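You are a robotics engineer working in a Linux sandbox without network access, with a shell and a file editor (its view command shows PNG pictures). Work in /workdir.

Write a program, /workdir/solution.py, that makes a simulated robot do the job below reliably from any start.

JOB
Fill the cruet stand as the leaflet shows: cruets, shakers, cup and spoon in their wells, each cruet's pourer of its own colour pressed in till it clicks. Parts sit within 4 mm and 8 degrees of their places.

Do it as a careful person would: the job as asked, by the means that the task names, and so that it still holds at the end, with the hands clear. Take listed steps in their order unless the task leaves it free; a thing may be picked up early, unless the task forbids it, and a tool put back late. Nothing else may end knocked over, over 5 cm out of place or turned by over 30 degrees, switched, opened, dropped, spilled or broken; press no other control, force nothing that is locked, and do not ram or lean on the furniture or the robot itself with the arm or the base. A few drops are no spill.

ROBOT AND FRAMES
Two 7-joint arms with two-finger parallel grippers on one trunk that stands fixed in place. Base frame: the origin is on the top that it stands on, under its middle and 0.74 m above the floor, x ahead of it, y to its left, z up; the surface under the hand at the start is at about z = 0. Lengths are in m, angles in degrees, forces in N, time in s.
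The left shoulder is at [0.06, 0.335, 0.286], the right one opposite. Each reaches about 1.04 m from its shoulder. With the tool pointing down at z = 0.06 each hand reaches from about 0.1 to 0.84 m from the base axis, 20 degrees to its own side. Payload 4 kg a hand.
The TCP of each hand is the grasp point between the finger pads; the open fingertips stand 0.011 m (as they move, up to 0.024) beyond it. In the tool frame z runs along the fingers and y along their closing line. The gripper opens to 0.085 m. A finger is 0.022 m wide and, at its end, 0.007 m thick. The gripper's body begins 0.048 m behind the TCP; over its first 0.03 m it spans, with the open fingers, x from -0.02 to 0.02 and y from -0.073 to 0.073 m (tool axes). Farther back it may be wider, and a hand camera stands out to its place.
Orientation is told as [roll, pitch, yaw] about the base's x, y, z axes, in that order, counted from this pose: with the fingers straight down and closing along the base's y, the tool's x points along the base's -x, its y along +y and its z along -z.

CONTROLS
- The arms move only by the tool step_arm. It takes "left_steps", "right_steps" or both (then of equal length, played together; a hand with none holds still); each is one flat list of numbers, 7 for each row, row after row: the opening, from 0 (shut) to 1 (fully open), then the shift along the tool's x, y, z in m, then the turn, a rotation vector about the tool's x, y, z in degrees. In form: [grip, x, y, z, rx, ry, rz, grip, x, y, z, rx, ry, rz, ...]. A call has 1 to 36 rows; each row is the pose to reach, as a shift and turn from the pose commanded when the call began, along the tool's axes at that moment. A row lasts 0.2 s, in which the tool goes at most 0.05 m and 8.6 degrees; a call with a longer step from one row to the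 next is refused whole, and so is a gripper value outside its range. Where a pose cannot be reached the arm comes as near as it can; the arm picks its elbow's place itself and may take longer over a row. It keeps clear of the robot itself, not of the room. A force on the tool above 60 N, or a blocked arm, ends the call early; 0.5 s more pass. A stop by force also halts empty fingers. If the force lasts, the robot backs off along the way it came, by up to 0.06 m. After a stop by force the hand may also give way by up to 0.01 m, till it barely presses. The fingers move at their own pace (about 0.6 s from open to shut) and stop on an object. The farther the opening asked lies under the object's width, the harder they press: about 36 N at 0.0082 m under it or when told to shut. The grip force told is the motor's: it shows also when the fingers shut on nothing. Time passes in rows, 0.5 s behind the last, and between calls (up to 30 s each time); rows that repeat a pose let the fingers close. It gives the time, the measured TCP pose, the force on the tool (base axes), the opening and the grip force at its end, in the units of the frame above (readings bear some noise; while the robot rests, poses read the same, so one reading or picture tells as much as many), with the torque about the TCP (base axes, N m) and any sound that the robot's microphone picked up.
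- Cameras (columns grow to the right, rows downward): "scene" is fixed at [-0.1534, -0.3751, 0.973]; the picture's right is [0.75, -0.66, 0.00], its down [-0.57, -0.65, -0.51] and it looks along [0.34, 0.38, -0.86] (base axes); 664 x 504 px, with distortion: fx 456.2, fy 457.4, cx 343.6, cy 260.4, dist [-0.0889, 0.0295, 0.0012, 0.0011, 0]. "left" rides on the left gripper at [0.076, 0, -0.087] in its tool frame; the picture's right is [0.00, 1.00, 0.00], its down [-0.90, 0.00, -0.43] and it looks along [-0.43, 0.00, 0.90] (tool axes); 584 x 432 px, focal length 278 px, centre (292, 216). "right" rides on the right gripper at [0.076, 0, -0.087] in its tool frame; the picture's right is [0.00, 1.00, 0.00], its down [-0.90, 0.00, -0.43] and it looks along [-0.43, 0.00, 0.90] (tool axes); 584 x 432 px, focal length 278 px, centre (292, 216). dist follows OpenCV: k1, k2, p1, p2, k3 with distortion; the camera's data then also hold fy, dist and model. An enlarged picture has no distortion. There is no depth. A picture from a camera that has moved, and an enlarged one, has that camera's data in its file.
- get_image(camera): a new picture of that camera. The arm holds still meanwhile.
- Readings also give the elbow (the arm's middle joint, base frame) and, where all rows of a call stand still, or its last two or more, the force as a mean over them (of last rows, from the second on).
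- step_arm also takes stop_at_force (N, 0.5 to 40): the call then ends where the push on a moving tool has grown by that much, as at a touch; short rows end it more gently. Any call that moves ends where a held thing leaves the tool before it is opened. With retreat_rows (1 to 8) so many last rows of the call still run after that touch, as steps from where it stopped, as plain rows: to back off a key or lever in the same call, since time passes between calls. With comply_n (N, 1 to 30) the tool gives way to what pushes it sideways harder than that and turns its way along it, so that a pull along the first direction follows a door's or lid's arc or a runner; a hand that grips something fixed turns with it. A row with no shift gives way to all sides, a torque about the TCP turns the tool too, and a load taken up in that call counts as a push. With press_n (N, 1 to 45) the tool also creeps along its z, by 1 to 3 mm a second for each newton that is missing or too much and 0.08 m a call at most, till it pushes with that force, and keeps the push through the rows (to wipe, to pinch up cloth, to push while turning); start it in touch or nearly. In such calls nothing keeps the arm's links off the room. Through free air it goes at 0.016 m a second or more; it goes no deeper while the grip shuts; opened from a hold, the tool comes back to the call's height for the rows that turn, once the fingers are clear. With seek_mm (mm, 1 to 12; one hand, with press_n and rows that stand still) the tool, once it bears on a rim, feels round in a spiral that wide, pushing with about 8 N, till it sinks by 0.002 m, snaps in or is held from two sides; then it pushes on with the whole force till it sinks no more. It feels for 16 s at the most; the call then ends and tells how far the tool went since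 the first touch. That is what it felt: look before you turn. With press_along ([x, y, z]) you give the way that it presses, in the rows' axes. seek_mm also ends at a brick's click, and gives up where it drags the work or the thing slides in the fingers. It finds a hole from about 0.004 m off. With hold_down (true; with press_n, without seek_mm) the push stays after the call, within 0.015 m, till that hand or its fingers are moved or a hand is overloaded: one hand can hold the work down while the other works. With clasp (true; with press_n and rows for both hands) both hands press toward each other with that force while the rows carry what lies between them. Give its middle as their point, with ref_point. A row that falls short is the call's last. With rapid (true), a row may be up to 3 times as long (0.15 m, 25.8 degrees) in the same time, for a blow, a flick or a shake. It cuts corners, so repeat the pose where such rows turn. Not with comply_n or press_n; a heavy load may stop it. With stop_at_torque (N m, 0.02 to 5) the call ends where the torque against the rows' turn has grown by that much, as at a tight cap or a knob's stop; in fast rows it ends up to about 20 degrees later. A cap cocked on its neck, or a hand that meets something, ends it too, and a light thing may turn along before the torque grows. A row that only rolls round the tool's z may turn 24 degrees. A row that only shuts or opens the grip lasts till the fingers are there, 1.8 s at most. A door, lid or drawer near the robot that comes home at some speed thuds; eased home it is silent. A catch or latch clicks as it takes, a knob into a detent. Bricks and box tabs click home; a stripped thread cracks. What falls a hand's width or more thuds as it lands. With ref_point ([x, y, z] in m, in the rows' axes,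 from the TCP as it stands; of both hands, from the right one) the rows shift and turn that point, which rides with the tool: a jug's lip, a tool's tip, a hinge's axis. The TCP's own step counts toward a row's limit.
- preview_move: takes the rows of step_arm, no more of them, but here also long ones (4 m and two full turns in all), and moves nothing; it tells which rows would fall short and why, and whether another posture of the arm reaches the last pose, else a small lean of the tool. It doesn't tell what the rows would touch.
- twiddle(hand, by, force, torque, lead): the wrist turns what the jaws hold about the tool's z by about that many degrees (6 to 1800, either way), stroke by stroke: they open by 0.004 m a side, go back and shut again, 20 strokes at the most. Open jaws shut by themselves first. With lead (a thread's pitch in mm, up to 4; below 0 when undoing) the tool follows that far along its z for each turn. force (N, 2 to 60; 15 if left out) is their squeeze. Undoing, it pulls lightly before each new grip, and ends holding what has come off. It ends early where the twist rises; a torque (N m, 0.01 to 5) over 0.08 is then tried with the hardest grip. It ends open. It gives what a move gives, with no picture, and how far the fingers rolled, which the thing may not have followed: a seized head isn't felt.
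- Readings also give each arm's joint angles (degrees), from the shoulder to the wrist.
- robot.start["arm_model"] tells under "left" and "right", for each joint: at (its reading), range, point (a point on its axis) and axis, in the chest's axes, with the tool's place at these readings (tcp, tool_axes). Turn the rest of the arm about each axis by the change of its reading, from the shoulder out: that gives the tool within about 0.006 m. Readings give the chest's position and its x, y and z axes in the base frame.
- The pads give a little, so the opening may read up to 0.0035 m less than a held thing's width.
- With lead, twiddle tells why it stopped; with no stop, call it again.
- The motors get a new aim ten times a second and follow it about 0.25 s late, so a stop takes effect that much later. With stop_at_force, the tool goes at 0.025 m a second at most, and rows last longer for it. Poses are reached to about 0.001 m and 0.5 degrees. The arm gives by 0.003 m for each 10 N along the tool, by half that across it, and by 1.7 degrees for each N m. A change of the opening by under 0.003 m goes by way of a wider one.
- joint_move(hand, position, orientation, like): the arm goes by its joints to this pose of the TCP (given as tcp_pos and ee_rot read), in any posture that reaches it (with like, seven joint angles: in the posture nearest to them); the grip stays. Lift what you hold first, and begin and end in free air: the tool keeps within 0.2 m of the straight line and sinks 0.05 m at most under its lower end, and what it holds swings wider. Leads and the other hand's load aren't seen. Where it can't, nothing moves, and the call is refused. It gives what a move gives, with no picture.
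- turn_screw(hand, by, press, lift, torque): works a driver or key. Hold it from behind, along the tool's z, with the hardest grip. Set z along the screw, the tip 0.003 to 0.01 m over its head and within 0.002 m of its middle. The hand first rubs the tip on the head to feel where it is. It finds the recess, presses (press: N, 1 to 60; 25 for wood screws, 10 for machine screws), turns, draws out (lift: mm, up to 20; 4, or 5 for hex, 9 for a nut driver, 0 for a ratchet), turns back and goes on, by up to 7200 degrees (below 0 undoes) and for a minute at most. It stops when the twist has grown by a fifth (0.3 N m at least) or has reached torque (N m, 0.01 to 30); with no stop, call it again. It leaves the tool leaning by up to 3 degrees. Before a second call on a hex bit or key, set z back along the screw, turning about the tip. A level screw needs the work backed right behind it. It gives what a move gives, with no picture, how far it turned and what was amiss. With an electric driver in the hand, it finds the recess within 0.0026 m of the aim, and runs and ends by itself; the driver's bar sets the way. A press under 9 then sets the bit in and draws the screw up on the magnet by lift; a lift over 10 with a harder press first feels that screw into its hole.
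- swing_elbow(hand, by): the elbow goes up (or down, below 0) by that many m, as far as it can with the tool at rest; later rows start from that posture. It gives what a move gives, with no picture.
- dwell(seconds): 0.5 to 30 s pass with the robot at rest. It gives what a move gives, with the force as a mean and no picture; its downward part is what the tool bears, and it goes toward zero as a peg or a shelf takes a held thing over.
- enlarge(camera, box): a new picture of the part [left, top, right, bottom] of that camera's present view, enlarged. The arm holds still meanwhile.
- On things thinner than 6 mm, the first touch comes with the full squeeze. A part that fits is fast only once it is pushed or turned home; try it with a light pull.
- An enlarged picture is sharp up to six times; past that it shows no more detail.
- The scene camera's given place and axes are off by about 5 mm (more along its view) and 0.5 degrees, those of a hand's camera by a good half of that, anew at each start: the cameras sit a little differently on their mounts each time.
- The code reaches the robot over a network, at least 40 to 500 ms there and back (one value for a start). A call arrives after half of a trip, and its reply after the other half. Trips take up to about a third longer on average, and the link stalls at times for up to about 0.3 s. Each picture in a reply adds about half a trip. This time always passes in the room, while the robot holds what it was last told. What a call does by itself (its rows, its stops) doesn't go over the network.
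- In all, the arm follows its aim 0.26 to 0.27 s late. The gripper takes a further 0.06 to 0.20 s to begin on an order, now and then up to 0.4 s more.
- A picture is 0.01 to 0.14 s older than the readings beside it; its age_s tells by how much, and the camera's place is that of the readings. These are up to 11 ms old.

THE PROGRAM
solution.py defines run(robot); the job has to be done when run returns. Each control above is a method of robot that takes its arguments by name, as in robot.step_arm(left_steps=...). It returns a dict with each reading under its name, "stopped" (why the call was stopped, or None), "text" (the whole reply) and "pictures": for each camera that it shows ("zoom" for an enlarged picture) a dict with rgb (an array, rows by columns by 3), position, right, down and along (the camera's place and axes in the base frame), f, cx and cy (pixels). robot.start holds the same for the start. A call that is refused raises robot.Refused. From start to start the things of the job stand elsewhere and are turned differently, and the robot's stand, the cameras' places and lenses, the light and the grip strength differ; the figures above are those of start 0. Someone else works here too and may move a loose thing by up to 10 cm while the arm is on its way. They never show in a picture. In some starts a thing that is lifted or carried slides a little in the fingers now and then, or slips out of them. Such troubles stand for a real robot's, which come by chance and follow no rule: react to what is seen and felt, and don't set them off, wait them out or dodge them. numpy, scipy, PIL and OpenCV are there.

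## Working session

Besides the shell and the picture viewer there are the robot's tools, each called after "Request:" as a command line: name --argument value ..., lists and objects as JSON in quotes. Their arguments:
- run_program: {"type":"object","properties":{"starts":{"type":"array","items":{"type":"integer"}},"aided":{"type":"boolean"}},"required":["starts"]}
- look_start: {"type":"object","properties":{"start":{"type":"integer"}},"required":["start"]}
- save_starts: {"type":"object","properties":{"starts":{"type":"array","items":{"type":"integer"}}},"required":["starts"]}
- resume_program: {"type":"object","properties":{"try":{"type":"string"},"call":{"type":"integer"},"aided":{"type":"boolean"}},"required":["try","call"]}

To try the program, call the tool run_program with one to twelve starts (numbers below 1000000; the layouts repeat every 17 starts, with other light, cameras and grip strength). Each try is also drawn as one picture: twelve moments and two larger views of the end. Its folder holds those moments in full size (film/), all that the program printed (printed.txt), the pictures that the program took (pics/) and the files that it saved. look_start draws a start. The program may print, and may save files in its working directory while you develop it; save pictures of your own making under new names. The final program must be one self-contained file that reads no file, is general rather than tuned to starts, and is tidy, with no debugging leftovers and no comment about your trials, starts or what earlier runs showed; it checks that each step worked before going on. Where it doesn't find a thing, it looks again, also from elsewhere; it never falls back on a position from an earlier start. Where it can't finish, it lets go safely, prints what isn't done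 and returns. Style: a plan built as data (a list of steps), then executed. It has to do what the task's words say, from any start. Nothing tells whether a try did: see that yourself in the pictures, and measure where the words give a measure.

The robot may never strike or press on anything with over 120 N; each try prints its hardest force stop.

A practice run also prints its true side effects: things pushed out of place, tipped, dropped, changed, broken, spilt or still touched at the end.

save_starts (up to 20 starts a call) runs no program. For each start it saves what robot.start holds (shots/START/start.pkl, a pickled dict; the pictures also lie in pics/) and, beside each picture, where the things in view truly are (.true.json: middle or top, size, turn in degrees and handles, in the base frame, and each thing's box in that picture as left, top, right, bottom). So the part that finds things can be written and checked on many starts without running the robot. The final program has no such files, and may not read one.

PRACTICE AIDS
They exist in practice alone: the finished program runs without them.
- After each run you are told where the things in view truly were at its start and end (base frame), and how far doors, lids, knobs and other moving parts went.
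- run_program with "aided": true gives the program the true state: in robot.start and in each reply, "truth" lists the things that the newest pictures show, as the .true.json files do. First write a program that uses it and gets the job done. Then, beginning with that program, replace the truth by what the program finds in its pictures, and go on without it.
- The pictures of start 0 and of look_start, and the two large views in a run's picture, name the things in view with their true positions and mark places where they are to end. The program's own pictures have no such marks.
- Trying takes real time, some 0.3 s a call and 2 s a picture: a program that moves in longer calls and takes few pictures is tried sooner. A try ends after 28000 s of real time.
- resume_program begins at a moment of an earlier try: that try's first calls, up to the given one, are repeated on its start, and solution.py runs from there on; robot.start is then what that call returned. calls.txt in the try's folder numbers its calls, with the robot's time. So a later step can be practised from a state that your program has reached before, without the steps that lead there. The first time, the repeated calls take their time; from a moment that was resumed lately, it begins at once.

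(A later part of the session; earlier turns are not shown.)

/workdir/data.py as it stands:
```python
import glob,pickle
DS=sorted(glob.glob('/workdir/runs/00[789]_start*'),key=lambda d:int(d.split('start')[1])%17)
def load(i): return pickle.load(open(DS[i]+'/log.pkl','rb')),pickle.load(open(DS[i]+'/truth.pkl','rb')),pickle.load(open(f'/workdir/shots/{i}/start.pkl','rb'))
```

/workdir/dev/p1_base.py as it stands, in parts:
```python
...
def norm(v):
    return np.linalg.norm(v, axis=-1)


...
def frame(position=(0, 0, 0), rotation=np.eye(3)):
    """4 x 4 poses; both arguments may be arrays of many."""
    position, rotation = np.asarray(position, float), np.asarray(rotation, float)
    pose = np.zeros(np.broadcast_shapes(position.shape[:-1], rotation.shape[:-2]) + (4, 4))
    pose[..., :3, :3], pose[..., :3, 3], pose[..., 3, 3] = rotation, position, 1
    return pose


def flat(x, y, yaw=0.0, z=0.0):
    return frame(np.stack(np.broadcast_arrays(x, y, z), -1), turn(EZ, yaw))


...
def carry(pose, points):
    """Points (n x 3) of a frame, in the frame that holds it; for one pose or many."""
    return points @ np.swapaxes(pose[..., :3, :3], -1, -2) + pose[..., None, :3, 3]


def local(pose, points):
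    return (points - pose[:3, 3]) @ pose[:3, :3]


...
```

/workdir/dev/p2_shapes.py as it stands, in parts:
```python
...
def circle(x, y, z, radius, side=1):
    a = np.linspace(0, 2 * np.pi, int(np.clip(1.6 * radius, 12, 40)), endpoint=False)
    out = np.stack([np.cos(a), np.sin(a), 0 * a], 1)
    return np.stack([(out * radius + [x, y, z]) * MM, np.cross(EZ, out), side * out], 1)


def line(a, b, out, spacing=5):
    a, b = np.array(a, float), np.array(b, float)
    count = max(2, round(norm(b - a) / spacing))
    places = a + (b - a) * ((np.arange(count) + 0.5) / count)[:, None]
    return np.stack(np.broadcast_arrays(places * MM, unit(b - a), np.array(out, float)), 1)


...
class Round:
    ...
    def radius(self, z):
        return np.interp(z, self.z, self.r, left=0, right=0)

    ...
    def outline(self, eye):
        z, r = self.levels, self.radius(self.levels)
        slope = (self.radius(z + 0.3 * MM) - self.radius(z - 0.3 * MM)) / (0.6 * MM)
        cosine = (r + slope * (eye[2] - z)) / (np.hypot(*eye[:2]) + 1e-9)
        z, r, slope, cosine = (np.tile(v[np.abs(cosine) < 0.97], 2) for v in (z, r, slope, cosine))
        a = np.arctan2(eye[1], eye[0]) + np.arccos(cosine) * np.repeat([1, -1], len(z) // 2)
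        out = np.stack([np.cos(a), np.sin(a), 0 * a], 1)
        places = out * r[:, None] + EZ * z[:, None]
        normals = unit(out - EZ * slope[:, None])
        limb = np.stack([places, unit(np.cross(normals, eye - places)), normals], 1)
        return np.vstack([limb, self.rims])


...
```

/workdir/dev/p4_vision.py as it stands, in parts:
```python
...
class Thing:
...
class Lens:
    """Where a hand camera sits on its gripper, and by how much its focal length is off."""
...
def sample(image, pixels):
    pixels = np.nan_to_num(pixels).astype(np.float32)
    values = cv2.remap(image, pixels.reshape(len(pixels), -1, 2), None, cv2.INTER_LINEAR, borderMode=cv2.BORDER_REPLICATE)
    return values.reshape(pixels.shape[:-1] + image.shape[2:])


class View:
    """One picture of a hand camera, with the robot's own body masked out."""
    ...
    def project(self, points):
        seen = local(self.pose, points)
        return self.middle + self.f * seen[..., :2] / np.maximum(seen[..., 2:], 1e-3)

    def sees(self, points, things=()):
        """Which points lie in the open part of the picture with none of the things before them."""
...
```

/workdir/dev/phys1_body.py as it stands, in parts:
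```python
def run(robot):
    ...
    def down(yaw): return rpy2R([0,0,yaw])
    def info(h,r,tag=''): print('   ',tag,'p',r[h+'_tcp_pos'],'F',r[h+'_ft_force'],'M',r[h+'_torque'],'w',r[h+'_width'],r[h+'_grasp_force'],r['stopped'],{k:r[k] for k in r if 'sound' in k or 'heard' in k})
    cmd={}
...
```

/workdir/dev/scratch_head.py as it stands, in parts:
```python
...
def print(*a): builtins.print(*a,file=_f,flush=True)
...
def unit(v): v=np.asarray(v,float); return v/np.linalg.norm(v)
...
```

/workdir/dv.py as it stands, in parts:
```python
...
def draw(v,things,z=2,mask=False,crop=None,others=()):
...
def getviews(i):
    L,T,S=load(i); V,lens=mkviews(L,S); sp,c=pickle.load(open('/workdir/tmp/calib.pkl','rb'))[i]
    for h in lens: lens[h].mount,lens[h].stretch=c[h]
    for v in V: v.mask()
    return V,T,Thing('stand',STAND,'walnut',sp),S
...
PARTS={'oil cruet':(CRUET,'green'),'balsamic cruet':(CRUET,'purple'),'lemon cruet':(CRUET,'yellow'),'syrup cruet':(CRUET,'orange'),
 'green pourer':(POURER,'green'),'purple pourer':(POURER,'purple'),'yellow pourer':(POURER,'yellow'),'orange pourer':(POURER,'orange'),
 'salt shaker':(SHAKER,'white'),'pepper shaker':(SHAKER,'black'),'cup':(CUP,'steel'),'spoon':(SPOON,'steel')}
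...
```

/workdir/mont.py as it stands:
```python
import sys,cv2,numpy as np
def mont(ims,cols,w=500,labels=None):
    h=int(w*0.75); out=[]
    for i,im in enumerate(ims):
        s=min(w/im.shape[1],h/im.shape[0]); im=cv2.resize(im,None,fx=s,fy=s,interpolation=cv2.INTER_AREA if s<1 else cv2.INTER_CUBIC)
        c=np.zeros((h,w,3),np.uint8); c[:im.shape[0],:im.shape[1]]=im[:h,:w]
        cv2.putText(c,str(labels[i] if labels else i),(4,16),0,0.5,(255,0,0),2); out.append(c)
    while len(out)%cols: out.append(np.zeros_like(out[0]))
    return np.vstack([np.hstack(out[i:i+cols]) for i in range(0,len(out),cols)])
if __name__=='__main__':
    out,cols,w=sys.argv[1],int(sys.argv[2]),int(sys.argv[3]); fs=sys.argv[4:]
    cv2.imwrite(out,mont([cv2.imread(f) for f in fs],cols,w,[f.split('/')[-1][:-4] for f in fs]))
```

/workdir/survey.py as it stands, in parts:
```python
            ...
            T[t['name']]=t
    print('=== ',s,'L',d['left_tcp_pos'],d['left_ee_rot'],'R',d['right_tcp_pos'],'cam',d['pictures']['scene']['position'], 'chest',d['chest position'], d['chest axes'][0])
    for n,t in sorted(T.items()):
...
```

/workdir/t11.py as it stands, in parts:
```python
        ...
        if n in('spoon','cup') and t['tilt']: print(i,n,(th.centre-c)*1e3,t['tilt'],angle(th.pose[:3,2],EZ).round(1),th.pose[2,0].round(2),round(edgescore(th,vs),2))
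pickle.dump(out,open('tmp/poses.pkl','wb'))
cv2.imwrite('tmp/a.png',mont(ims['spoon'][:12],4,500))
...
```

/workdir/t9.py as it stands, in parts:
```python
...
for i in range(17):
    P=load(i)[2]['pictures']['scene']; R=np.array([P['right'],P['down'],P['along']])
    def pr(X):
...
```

View /workdir/tmp/a.png

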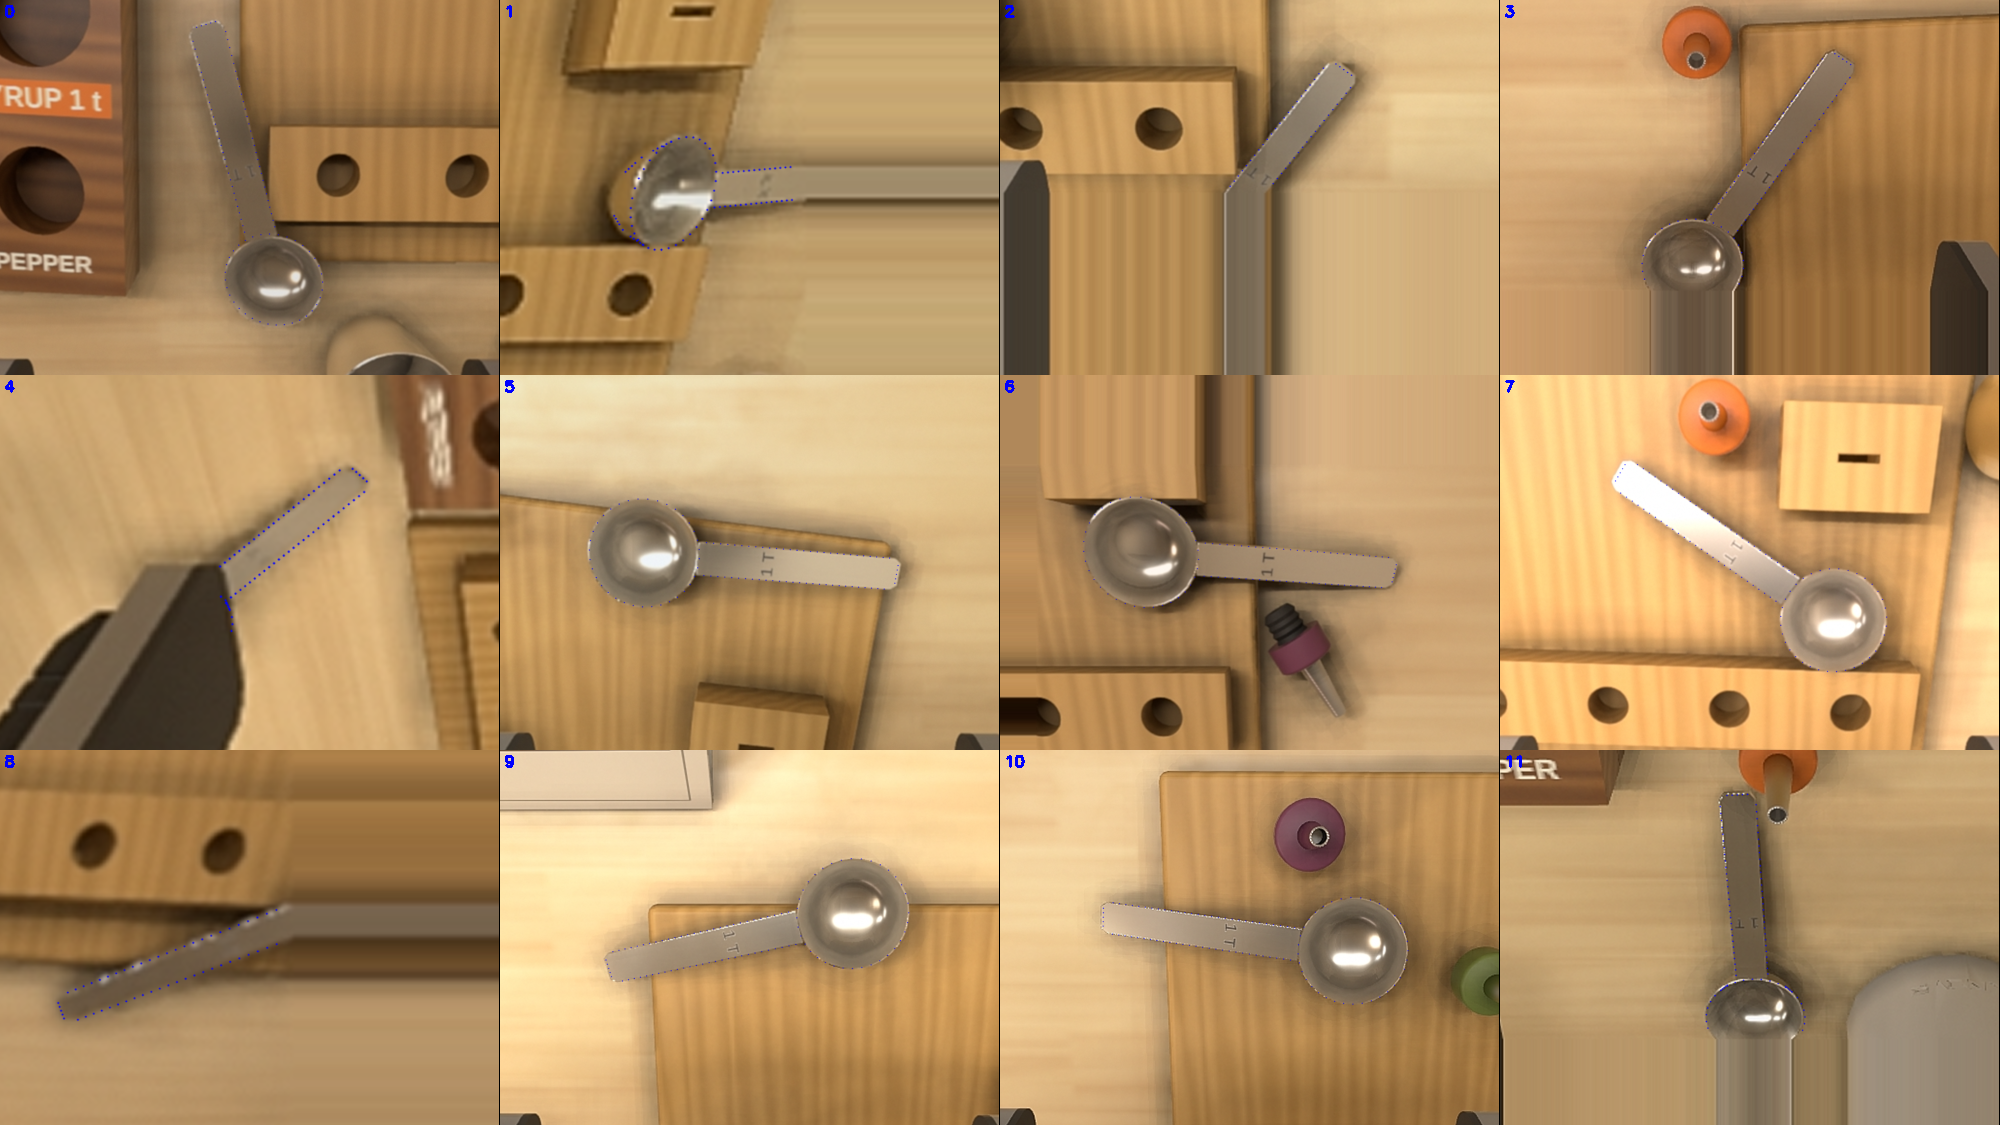

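View /workdir/tmp/b.png

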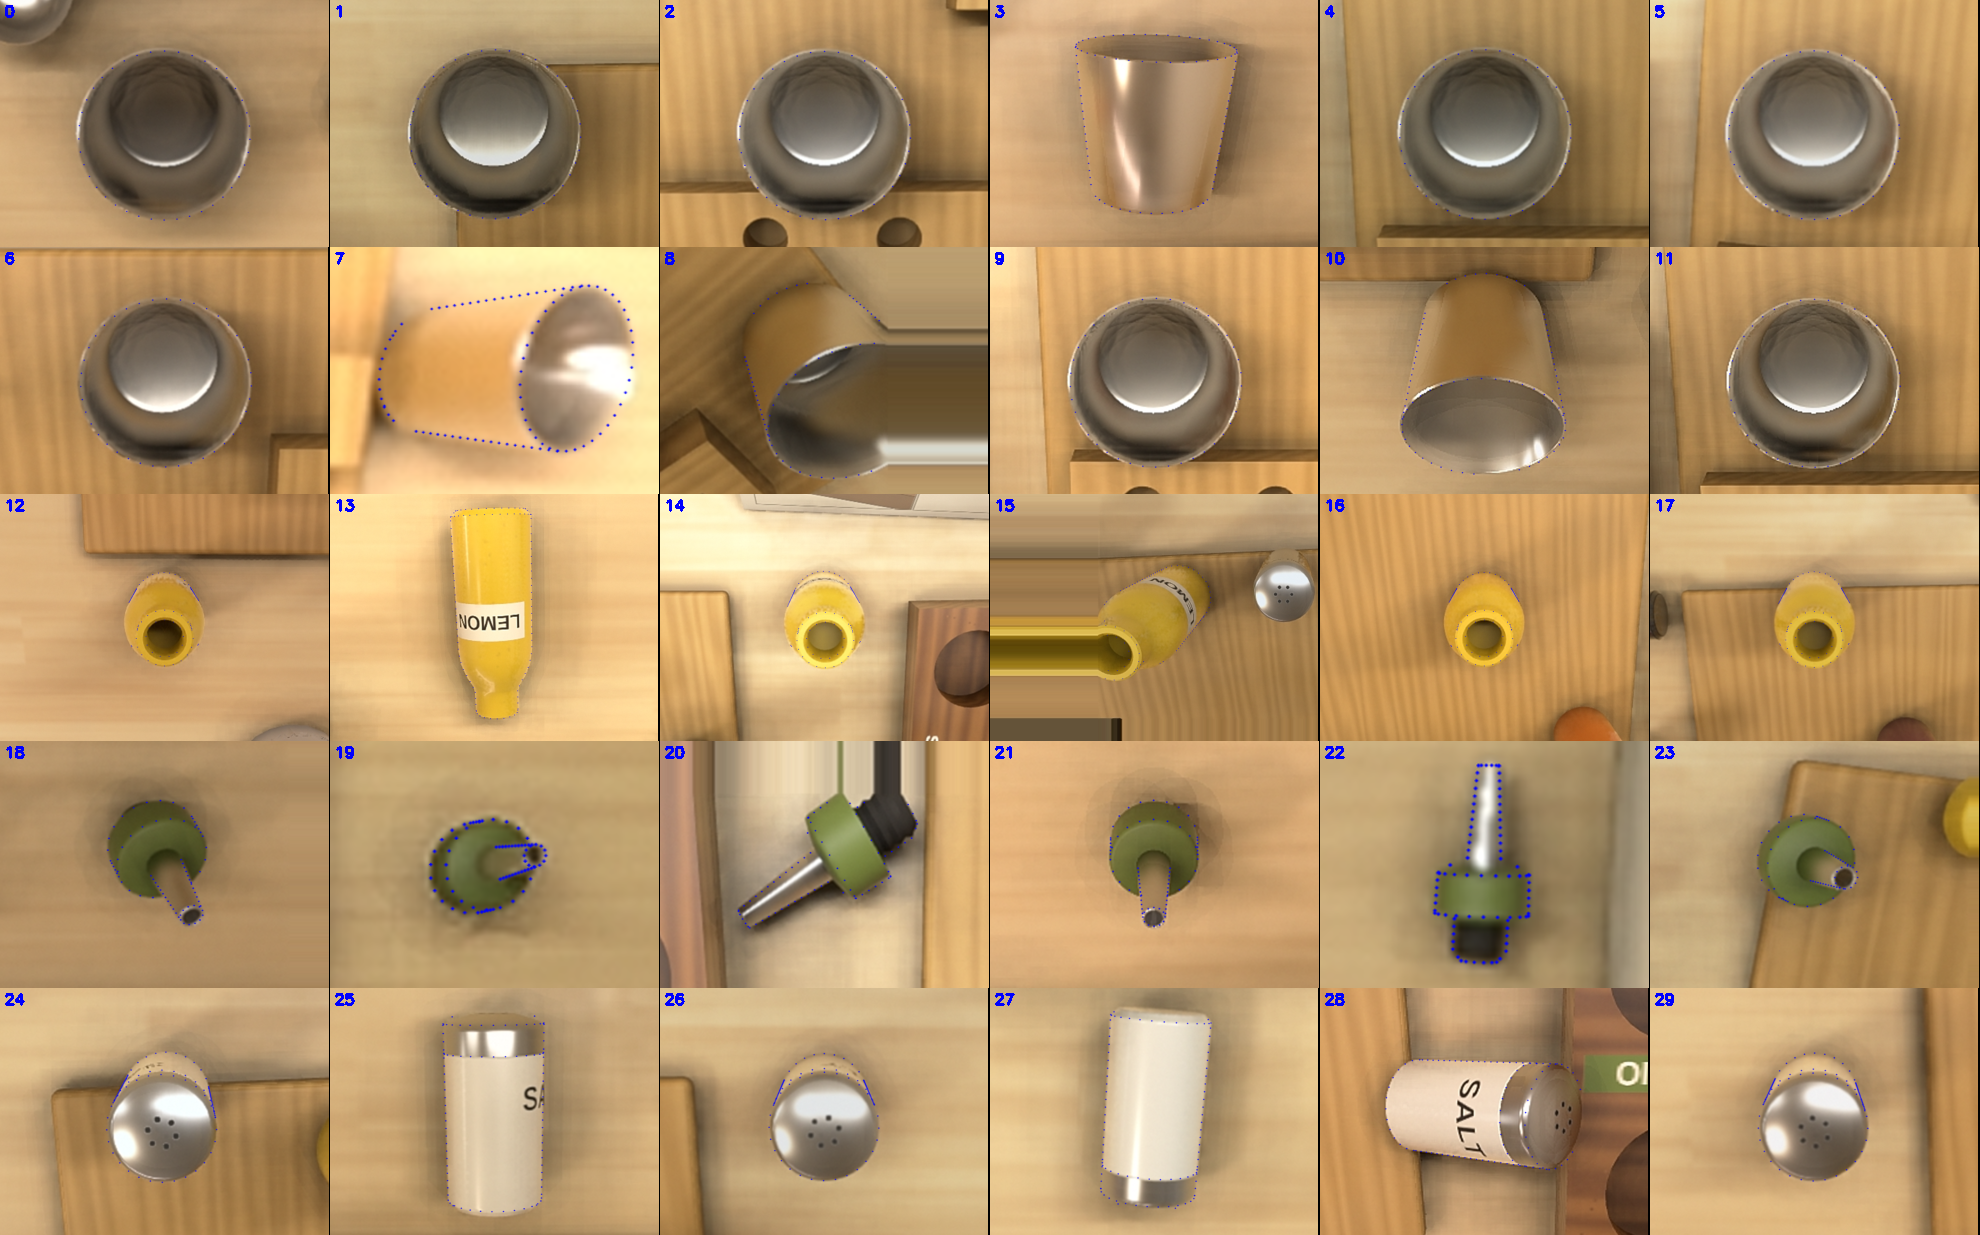

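```bash
cd /workdir
python3 - <<'E'
s=open('/workdir/dev/p2_shapes.py').read()
s=s.replace("        z, r = self.levels, self.radius(self.levels)\n","        z = self.levels[::int(np.clip(0.9 / (norm(unit(eye)[:2]) + 1e-6), 1, 6))]\n        r = self.radius(z)\n")
open('/workdir/dev/p2_shapes.py','w').write(s)
E
cat > t12.py <<'E'
from dv import *
poses=pickle.load(open('tmp/poses.pkl','rb')); rng=np.random.default_rng(0)
D={}
def add(k,v,pts,occ,ref):
    ok=v.sees(pts,occ)
    if ok.any(): D.setdefault(k,[]).append(np.log(sample(v.rgb,v.project(pts[ok]))+8)-ref)
def rr(x0,x1,y0,y1,z,n=30): return np.column_stack([rng.uniform(x0,x1,n),rng.uniform(y0,y1,n),np.full(n,z)])*MM
def ax(z0,z1,r,n=8): return rr(-r,r,-r,r,0,n)+EZ*rng.uniform(z0,z1,n)[:,None]*MM
for i in range(17):
    V,T,st,S=getviews(i); th={n:Thing(n,*PARTS[n],poses[i][n]) for n in PARTS}; al=list(th.values())+[st]
    bd={n:flat(*T[n]['centre'][:2],T[n]['yaw']) for n in('bamboo board','drying board')}
    for h in HANDS:
        vs=[v for v in V if v.hand==h and v.tag in('survey','stand')]
        P=carry(st.pose,rr(-130,130,-70,70,38.5,300))
        ref=np.log(np.median(np.vstack([sample(v.rgb,v.project(P[v.sees(P)])) for v in vs if v.sees(P).any()]),0)+8)
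        tb=np.median(np.vstack([v.rgb[v.open>0] for v in vs]),0)
        print(i,h[0],np.exp(ref).round(),(np.log(tb+8)-ref),end=' | ' if h=='left' else '\n')
        for v in vs:
            add('stand',v,carry(st.pose,rr(-130,130,-22,-5,38.5,10)),al[:-1],ref)
            for b in bd.values(): add('board',v,carry(b,rr(-120,120,-120,120,12,10)),al,ref)
            P=rr(130,500,-450,400,0,60); P=P[np.all([np.abs(local(b,P)[:,:2]).max(1)>0.135 for b in bd.values()],0)]; add('table',v,P,al,ref)
            for n,t in th.items():
                o=[x for x in al if x is not t]
                if 'cruet' in n: add(t.tone,v,carry(t.pose,ax(70,100,8)),o,ref)
                if 'pourer' in n: add(t.tone,v,carry(t.pose,ax(18,24,7)),o,ref)
                if 'shaker' in n: add(t.tone,v,carry(t.pose,ax(10,30,8,16)),o,ref); add('cap',v,carry(t.pose,ax(62,66,8)),o,ref)
                if n=='cup': add('cup',v,carry(t.pose,ax(55,56,18,16)),o,ref)
                if n=='spoon': add('spoon',v,carry(t.pose,rr(-4,4,-1,-1,0,16)+EZ*rng.uniform(5,128,16)[:,None]*MM),o,ref)
col={'table':(150,200,220),'board':(60,130,170),'stand':(30,50,110),'green':(0,160,0),'purple':(160,0,160),'yellow':(0,210,210),'orange':(0,120,255),'white':(255,200,100),'black':(0,0,0),'cap':(255,0,0),'cup':(120,120,120),'spoon':(0,0,255)}
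ims=[]
for sel in (['table','board','stand','green','purple','yellow','orange'],['table','board','white','black'],['table','board','cap','cup','spoon']):
  for mode in (0,1):
    im=np.full((600,660,3),255,np.uint8)
    for g in np.arange(-1,1.6,0.2):
        cv2.line(im,(int(260+g*260),0),(int(260+g*260),600),(220,220,220)); cv2.putText(im,f'{g:.1f}',(int(260+g*260)-12,595),0,0.4,(0,0,0))
        y=int(300-g*(400 if mode==0 else 250)); cv2.line(im,(0,y),(660,y),(220,220,220)); cv2.putText(im,f'{g:.1f}',(0,y),0,0.4,(0,0,0))
    for k in sel:
        d=np.vstack(D[k]); d=d[rng.permutation(len(d))[:1500]]
        x=260+(d[:,1]-d[:,2])*260; y=300-((d[:,0]-d[:,1])*400 if mode==0 else d[:,1]*250)
        for a,b in zip(x,y): cv2.circle(im,(int(a),int(b)),1,col[k],-1)
    ims.append(im)
cv2.imwrite('tmp/a.png',np.vstack([np.hstack(ims[0::2]),np.hstack(ims[1::2])]))
E
python3 t12.py
```

```text
0 l [130.  87.  59.] [0.39 0.54 0.62] | 0 r [143.  99.  69.] [0.32 0.47 0.52]
1 l [165. 114.  74.] [0.4  0.57 0.67] | 1 r [126.  88.  57.] [0.37 0.56 0.64]
2 l [149. 106.  72.] [0.33 0.49 0.57] | 2 r [162. 119.  88.] [0.27 0.42 0.44]
3 l [132.  92.  61.] [0.42 0.6  0.74] | 3 r [152. 100.  65.] [0.39 0.58 0.69]
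4 l [139.  96.  62.] [0.36 0.52 0.61] | 4 r [141. 104.  71.] [0.32 0.48 0.55]
5 l [130.  91.  58.] [0.43 0.6  0.75] | 5 r [149. 106.  71.] [0.35 0.53 0.62]
6 l [141. 103.  72.] [0.37 0.53 0.6 ] | 6 r [160. 113.  80.] [0.31 0.45 0.49]
7 l [147. 101.  68.] [0.37 0.53 0.61] | 7 r [205. 142. 102.] [0.24 0.51 0.54]
8 l [133.  91.  58.] [0.42 0.58 0.71] | 8 r [135.  94.  58.] [0.36 0.53 0.68]
9 l [141.  99.  66.] [0.41 0.6  0.7 ] | 9 r [157. 109.  71.] [0.38 0.54 0.64]
10 l [144. 100.  63.] [0.41 0.58 0.72] | 10 r [135.  92.  60.] [0.4  0.59 0.71]
11 l [154. 104.  67.] [0.39 0.56 0.66] | 11 r [139.  97.  64.] [0.35 0.52 0.62]
12 l [143.  99.  68.] [0.36 0.52 0.6 ] | 12 r [158. 109.  75.] [0.37 0.53 0.58]
13 l [135.  93.  61.] [0.41 0.58 0.69] | 13 r [129.  90.  59.] [0.39 0.56 0.64]
14 l [128.  87.  58.] [0.43 0.6  0.72] | 14 r [135.  88.  60.] [0.39 0.56 0.65]
15 l [135.  94.  59.] [0.38 0.55 0.68] | 15 r [165. 121.  83.] [0.33 0.48 0.55]
16 l [165. 115.  76.] [0.33 0.5  0.58] | 16 r [158. 109.  74.] [0.33 0.49 0.56]
```

View /workdir/tmp/a.png

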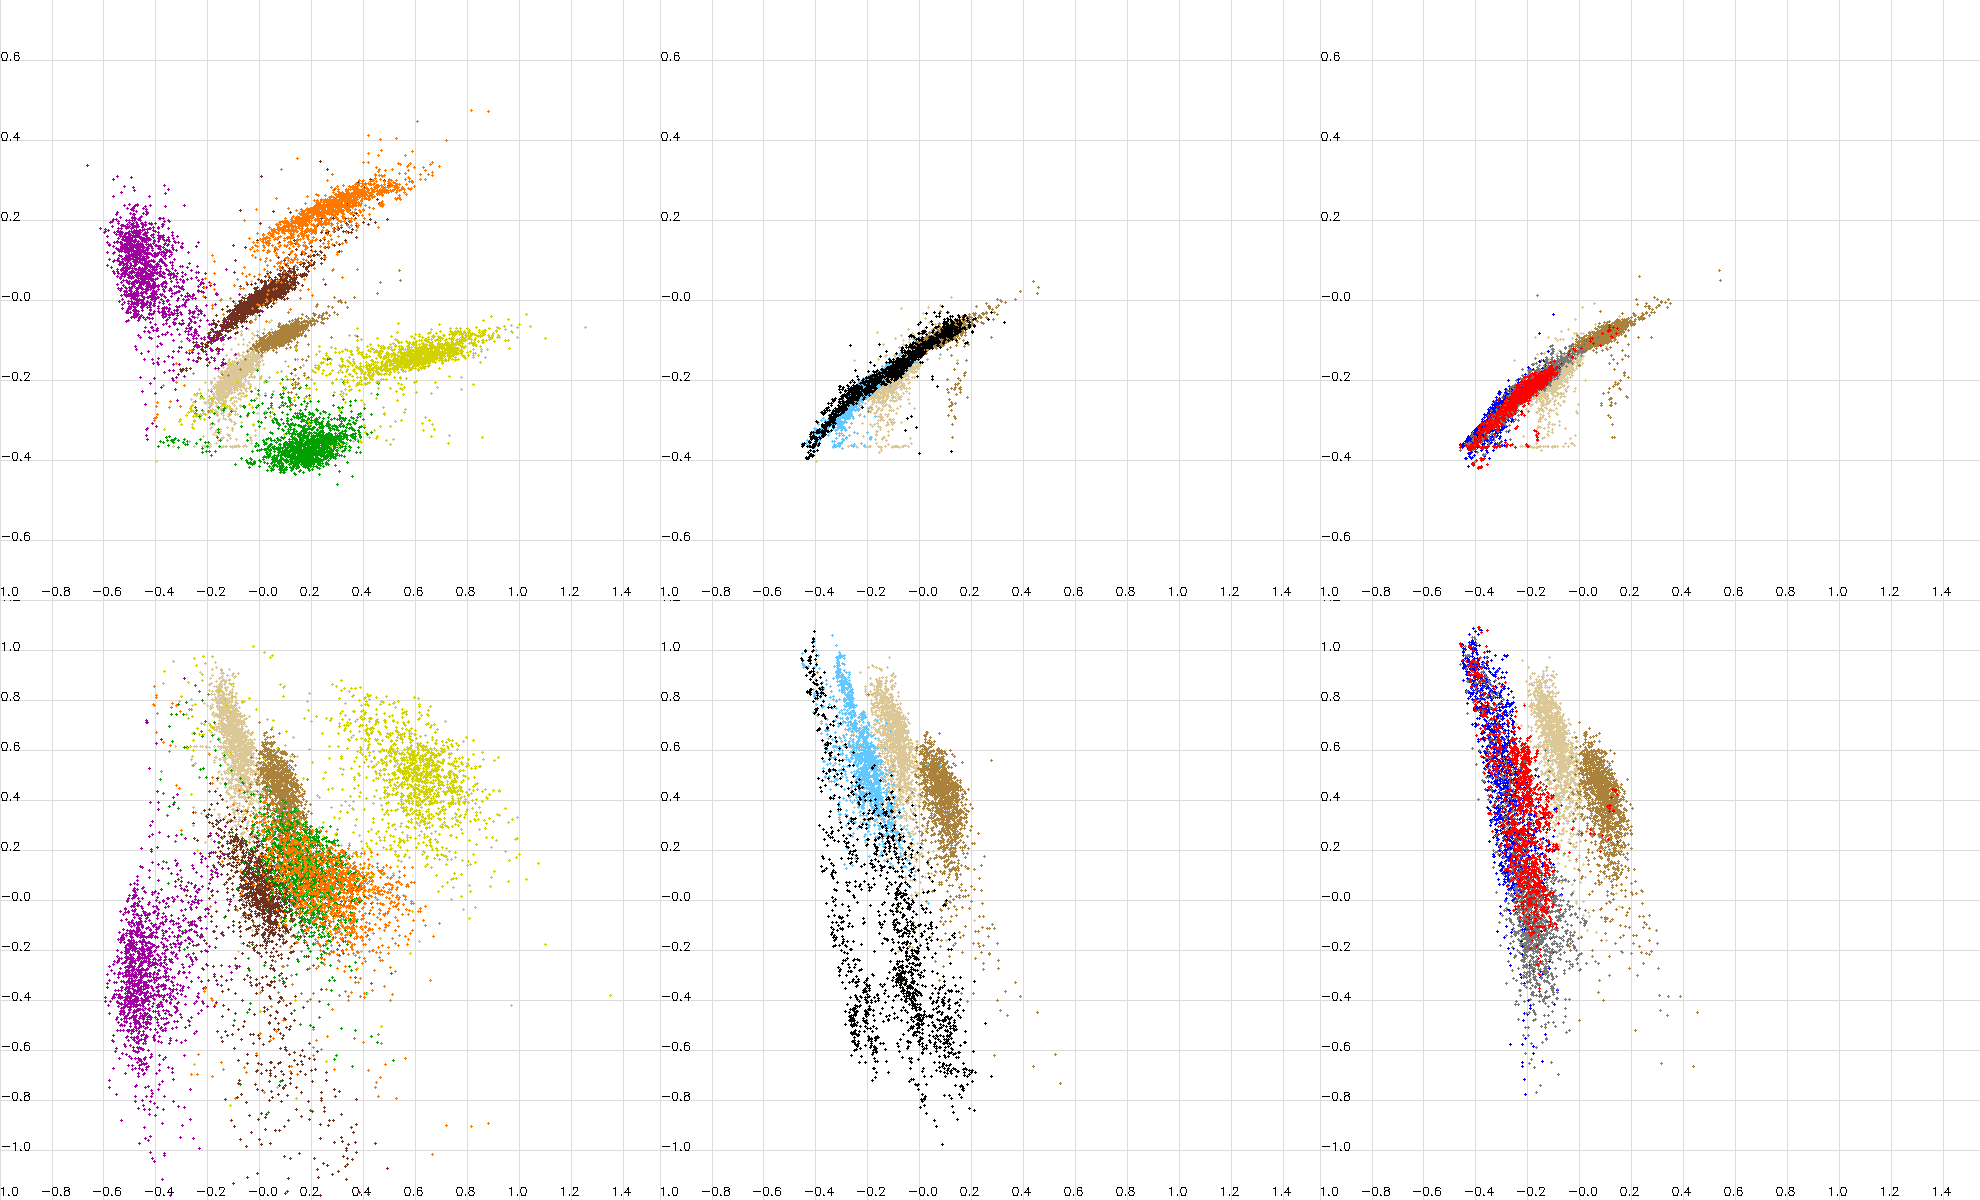

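```bash
cd /workdir && cat > t13.py <<'E'
from dv import *
ims=[]
for i in (2,5):
    V,T,st,S=getviews(i); t=T['drying board']; p=flat(*t['centre'][:2],t['yaw']); k=2.4
    g=(np.arange(660)-330)/k; X=np.stack(np.broadcast_arrays(g[None],-g[:,None],36.),-1)*MM; X=carry(p,X.reshape(-1,3)).reshape(660,660,3)
    v=[v for v in V if v.tag=='survey'][6 if i==2 else 5]
    im=np.ascontiguousarray(cv2.remap(v.raw,v.project(X).astype(np.float32),None,cv2.INTER_CUBIC)[...,::-1])
    for z in range(-120,121,20):
        u=int(330+z*k); cv2.line(im,(u,0),(u,660),(255,0,0),1); cv2.putText(im,str(z),(u+2,12),0,0.4,(255,0,0),1)
        u=int(330-z*k); cv2.line(im,(0,u),(660,u),(255,0,0),1); cv2.putText(im,str(z),(0,u-2),0,0.4,(255,0,0),1)
    ims.append(im)
V,T,st,S=getviews(0); t=T['leaflet']; p=flat(*t['centre'][:2],t['yaw'])
P=S['pictures']['left']; tool=frame(S['left_tcp_pos'],Rotation.from_euler('xyz',S['left_ee_rot'],degrees=True).as_matrix()@DOWN)
def wedge(im,v,z):
    for top,c in ((0,(0,0,255)),(20,(0,255,0)),(40,(255,0,0))):
        for x in(-210,210):
            q=v.project(carry(p,np.array([[x,-96.5,0],[x,top,265],[x,96.5,0]])*MM))*z; cv2.polylines(im,[q.astype(np.int32)],True,c,1)
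    return im
v=V[3]; ims.append(cv2.resize(wedge(draw(v,[],3),v,3)[:500,-500:],(660,660)))
top=np.hstack(ims)
ims=[]
for i in range(17):
    S=load(i)[2]; g=[]
    for h in HANDS:
        P=S['pictures'][h]; tool=frame(S[h+'_tcp_pos'],Rotation.from_euler('xyz',S[h+'_ee_rot'],degrees=True).as_matrix()@DOWN); v=View(P,Lens(P,tool),tool,[])
    X=np.stack(np.broadcast_arrays((1.0-np.arange(160)*0.004)[:,None],(0.0-np.arange(220)*0.004)[None],0.),-1)
    im=np.ascontiguousarray(cv2.remap(P['rgb'],v.project(X).astype(np.float32),None,cv2.INTER_CUBIC)[...,::-1])
    for x in(0.9,0.8,0.7): cv2.line(im,(0,int((1-x)/0.004)),(220,int((1-x)/0.004)),(255,0,0),1)
    for y in(0.5,0.6,0.7): cv2.line(im,(int(y/0.004),0),(int(y/0.004),160),(0,0,255),1)
    ims.append(im)
cv2.imwrite('tmp/a.png',np.vstack([top,mont(ims,9,220)]))
E
python3 t13.py
```

```text
(no output)
```

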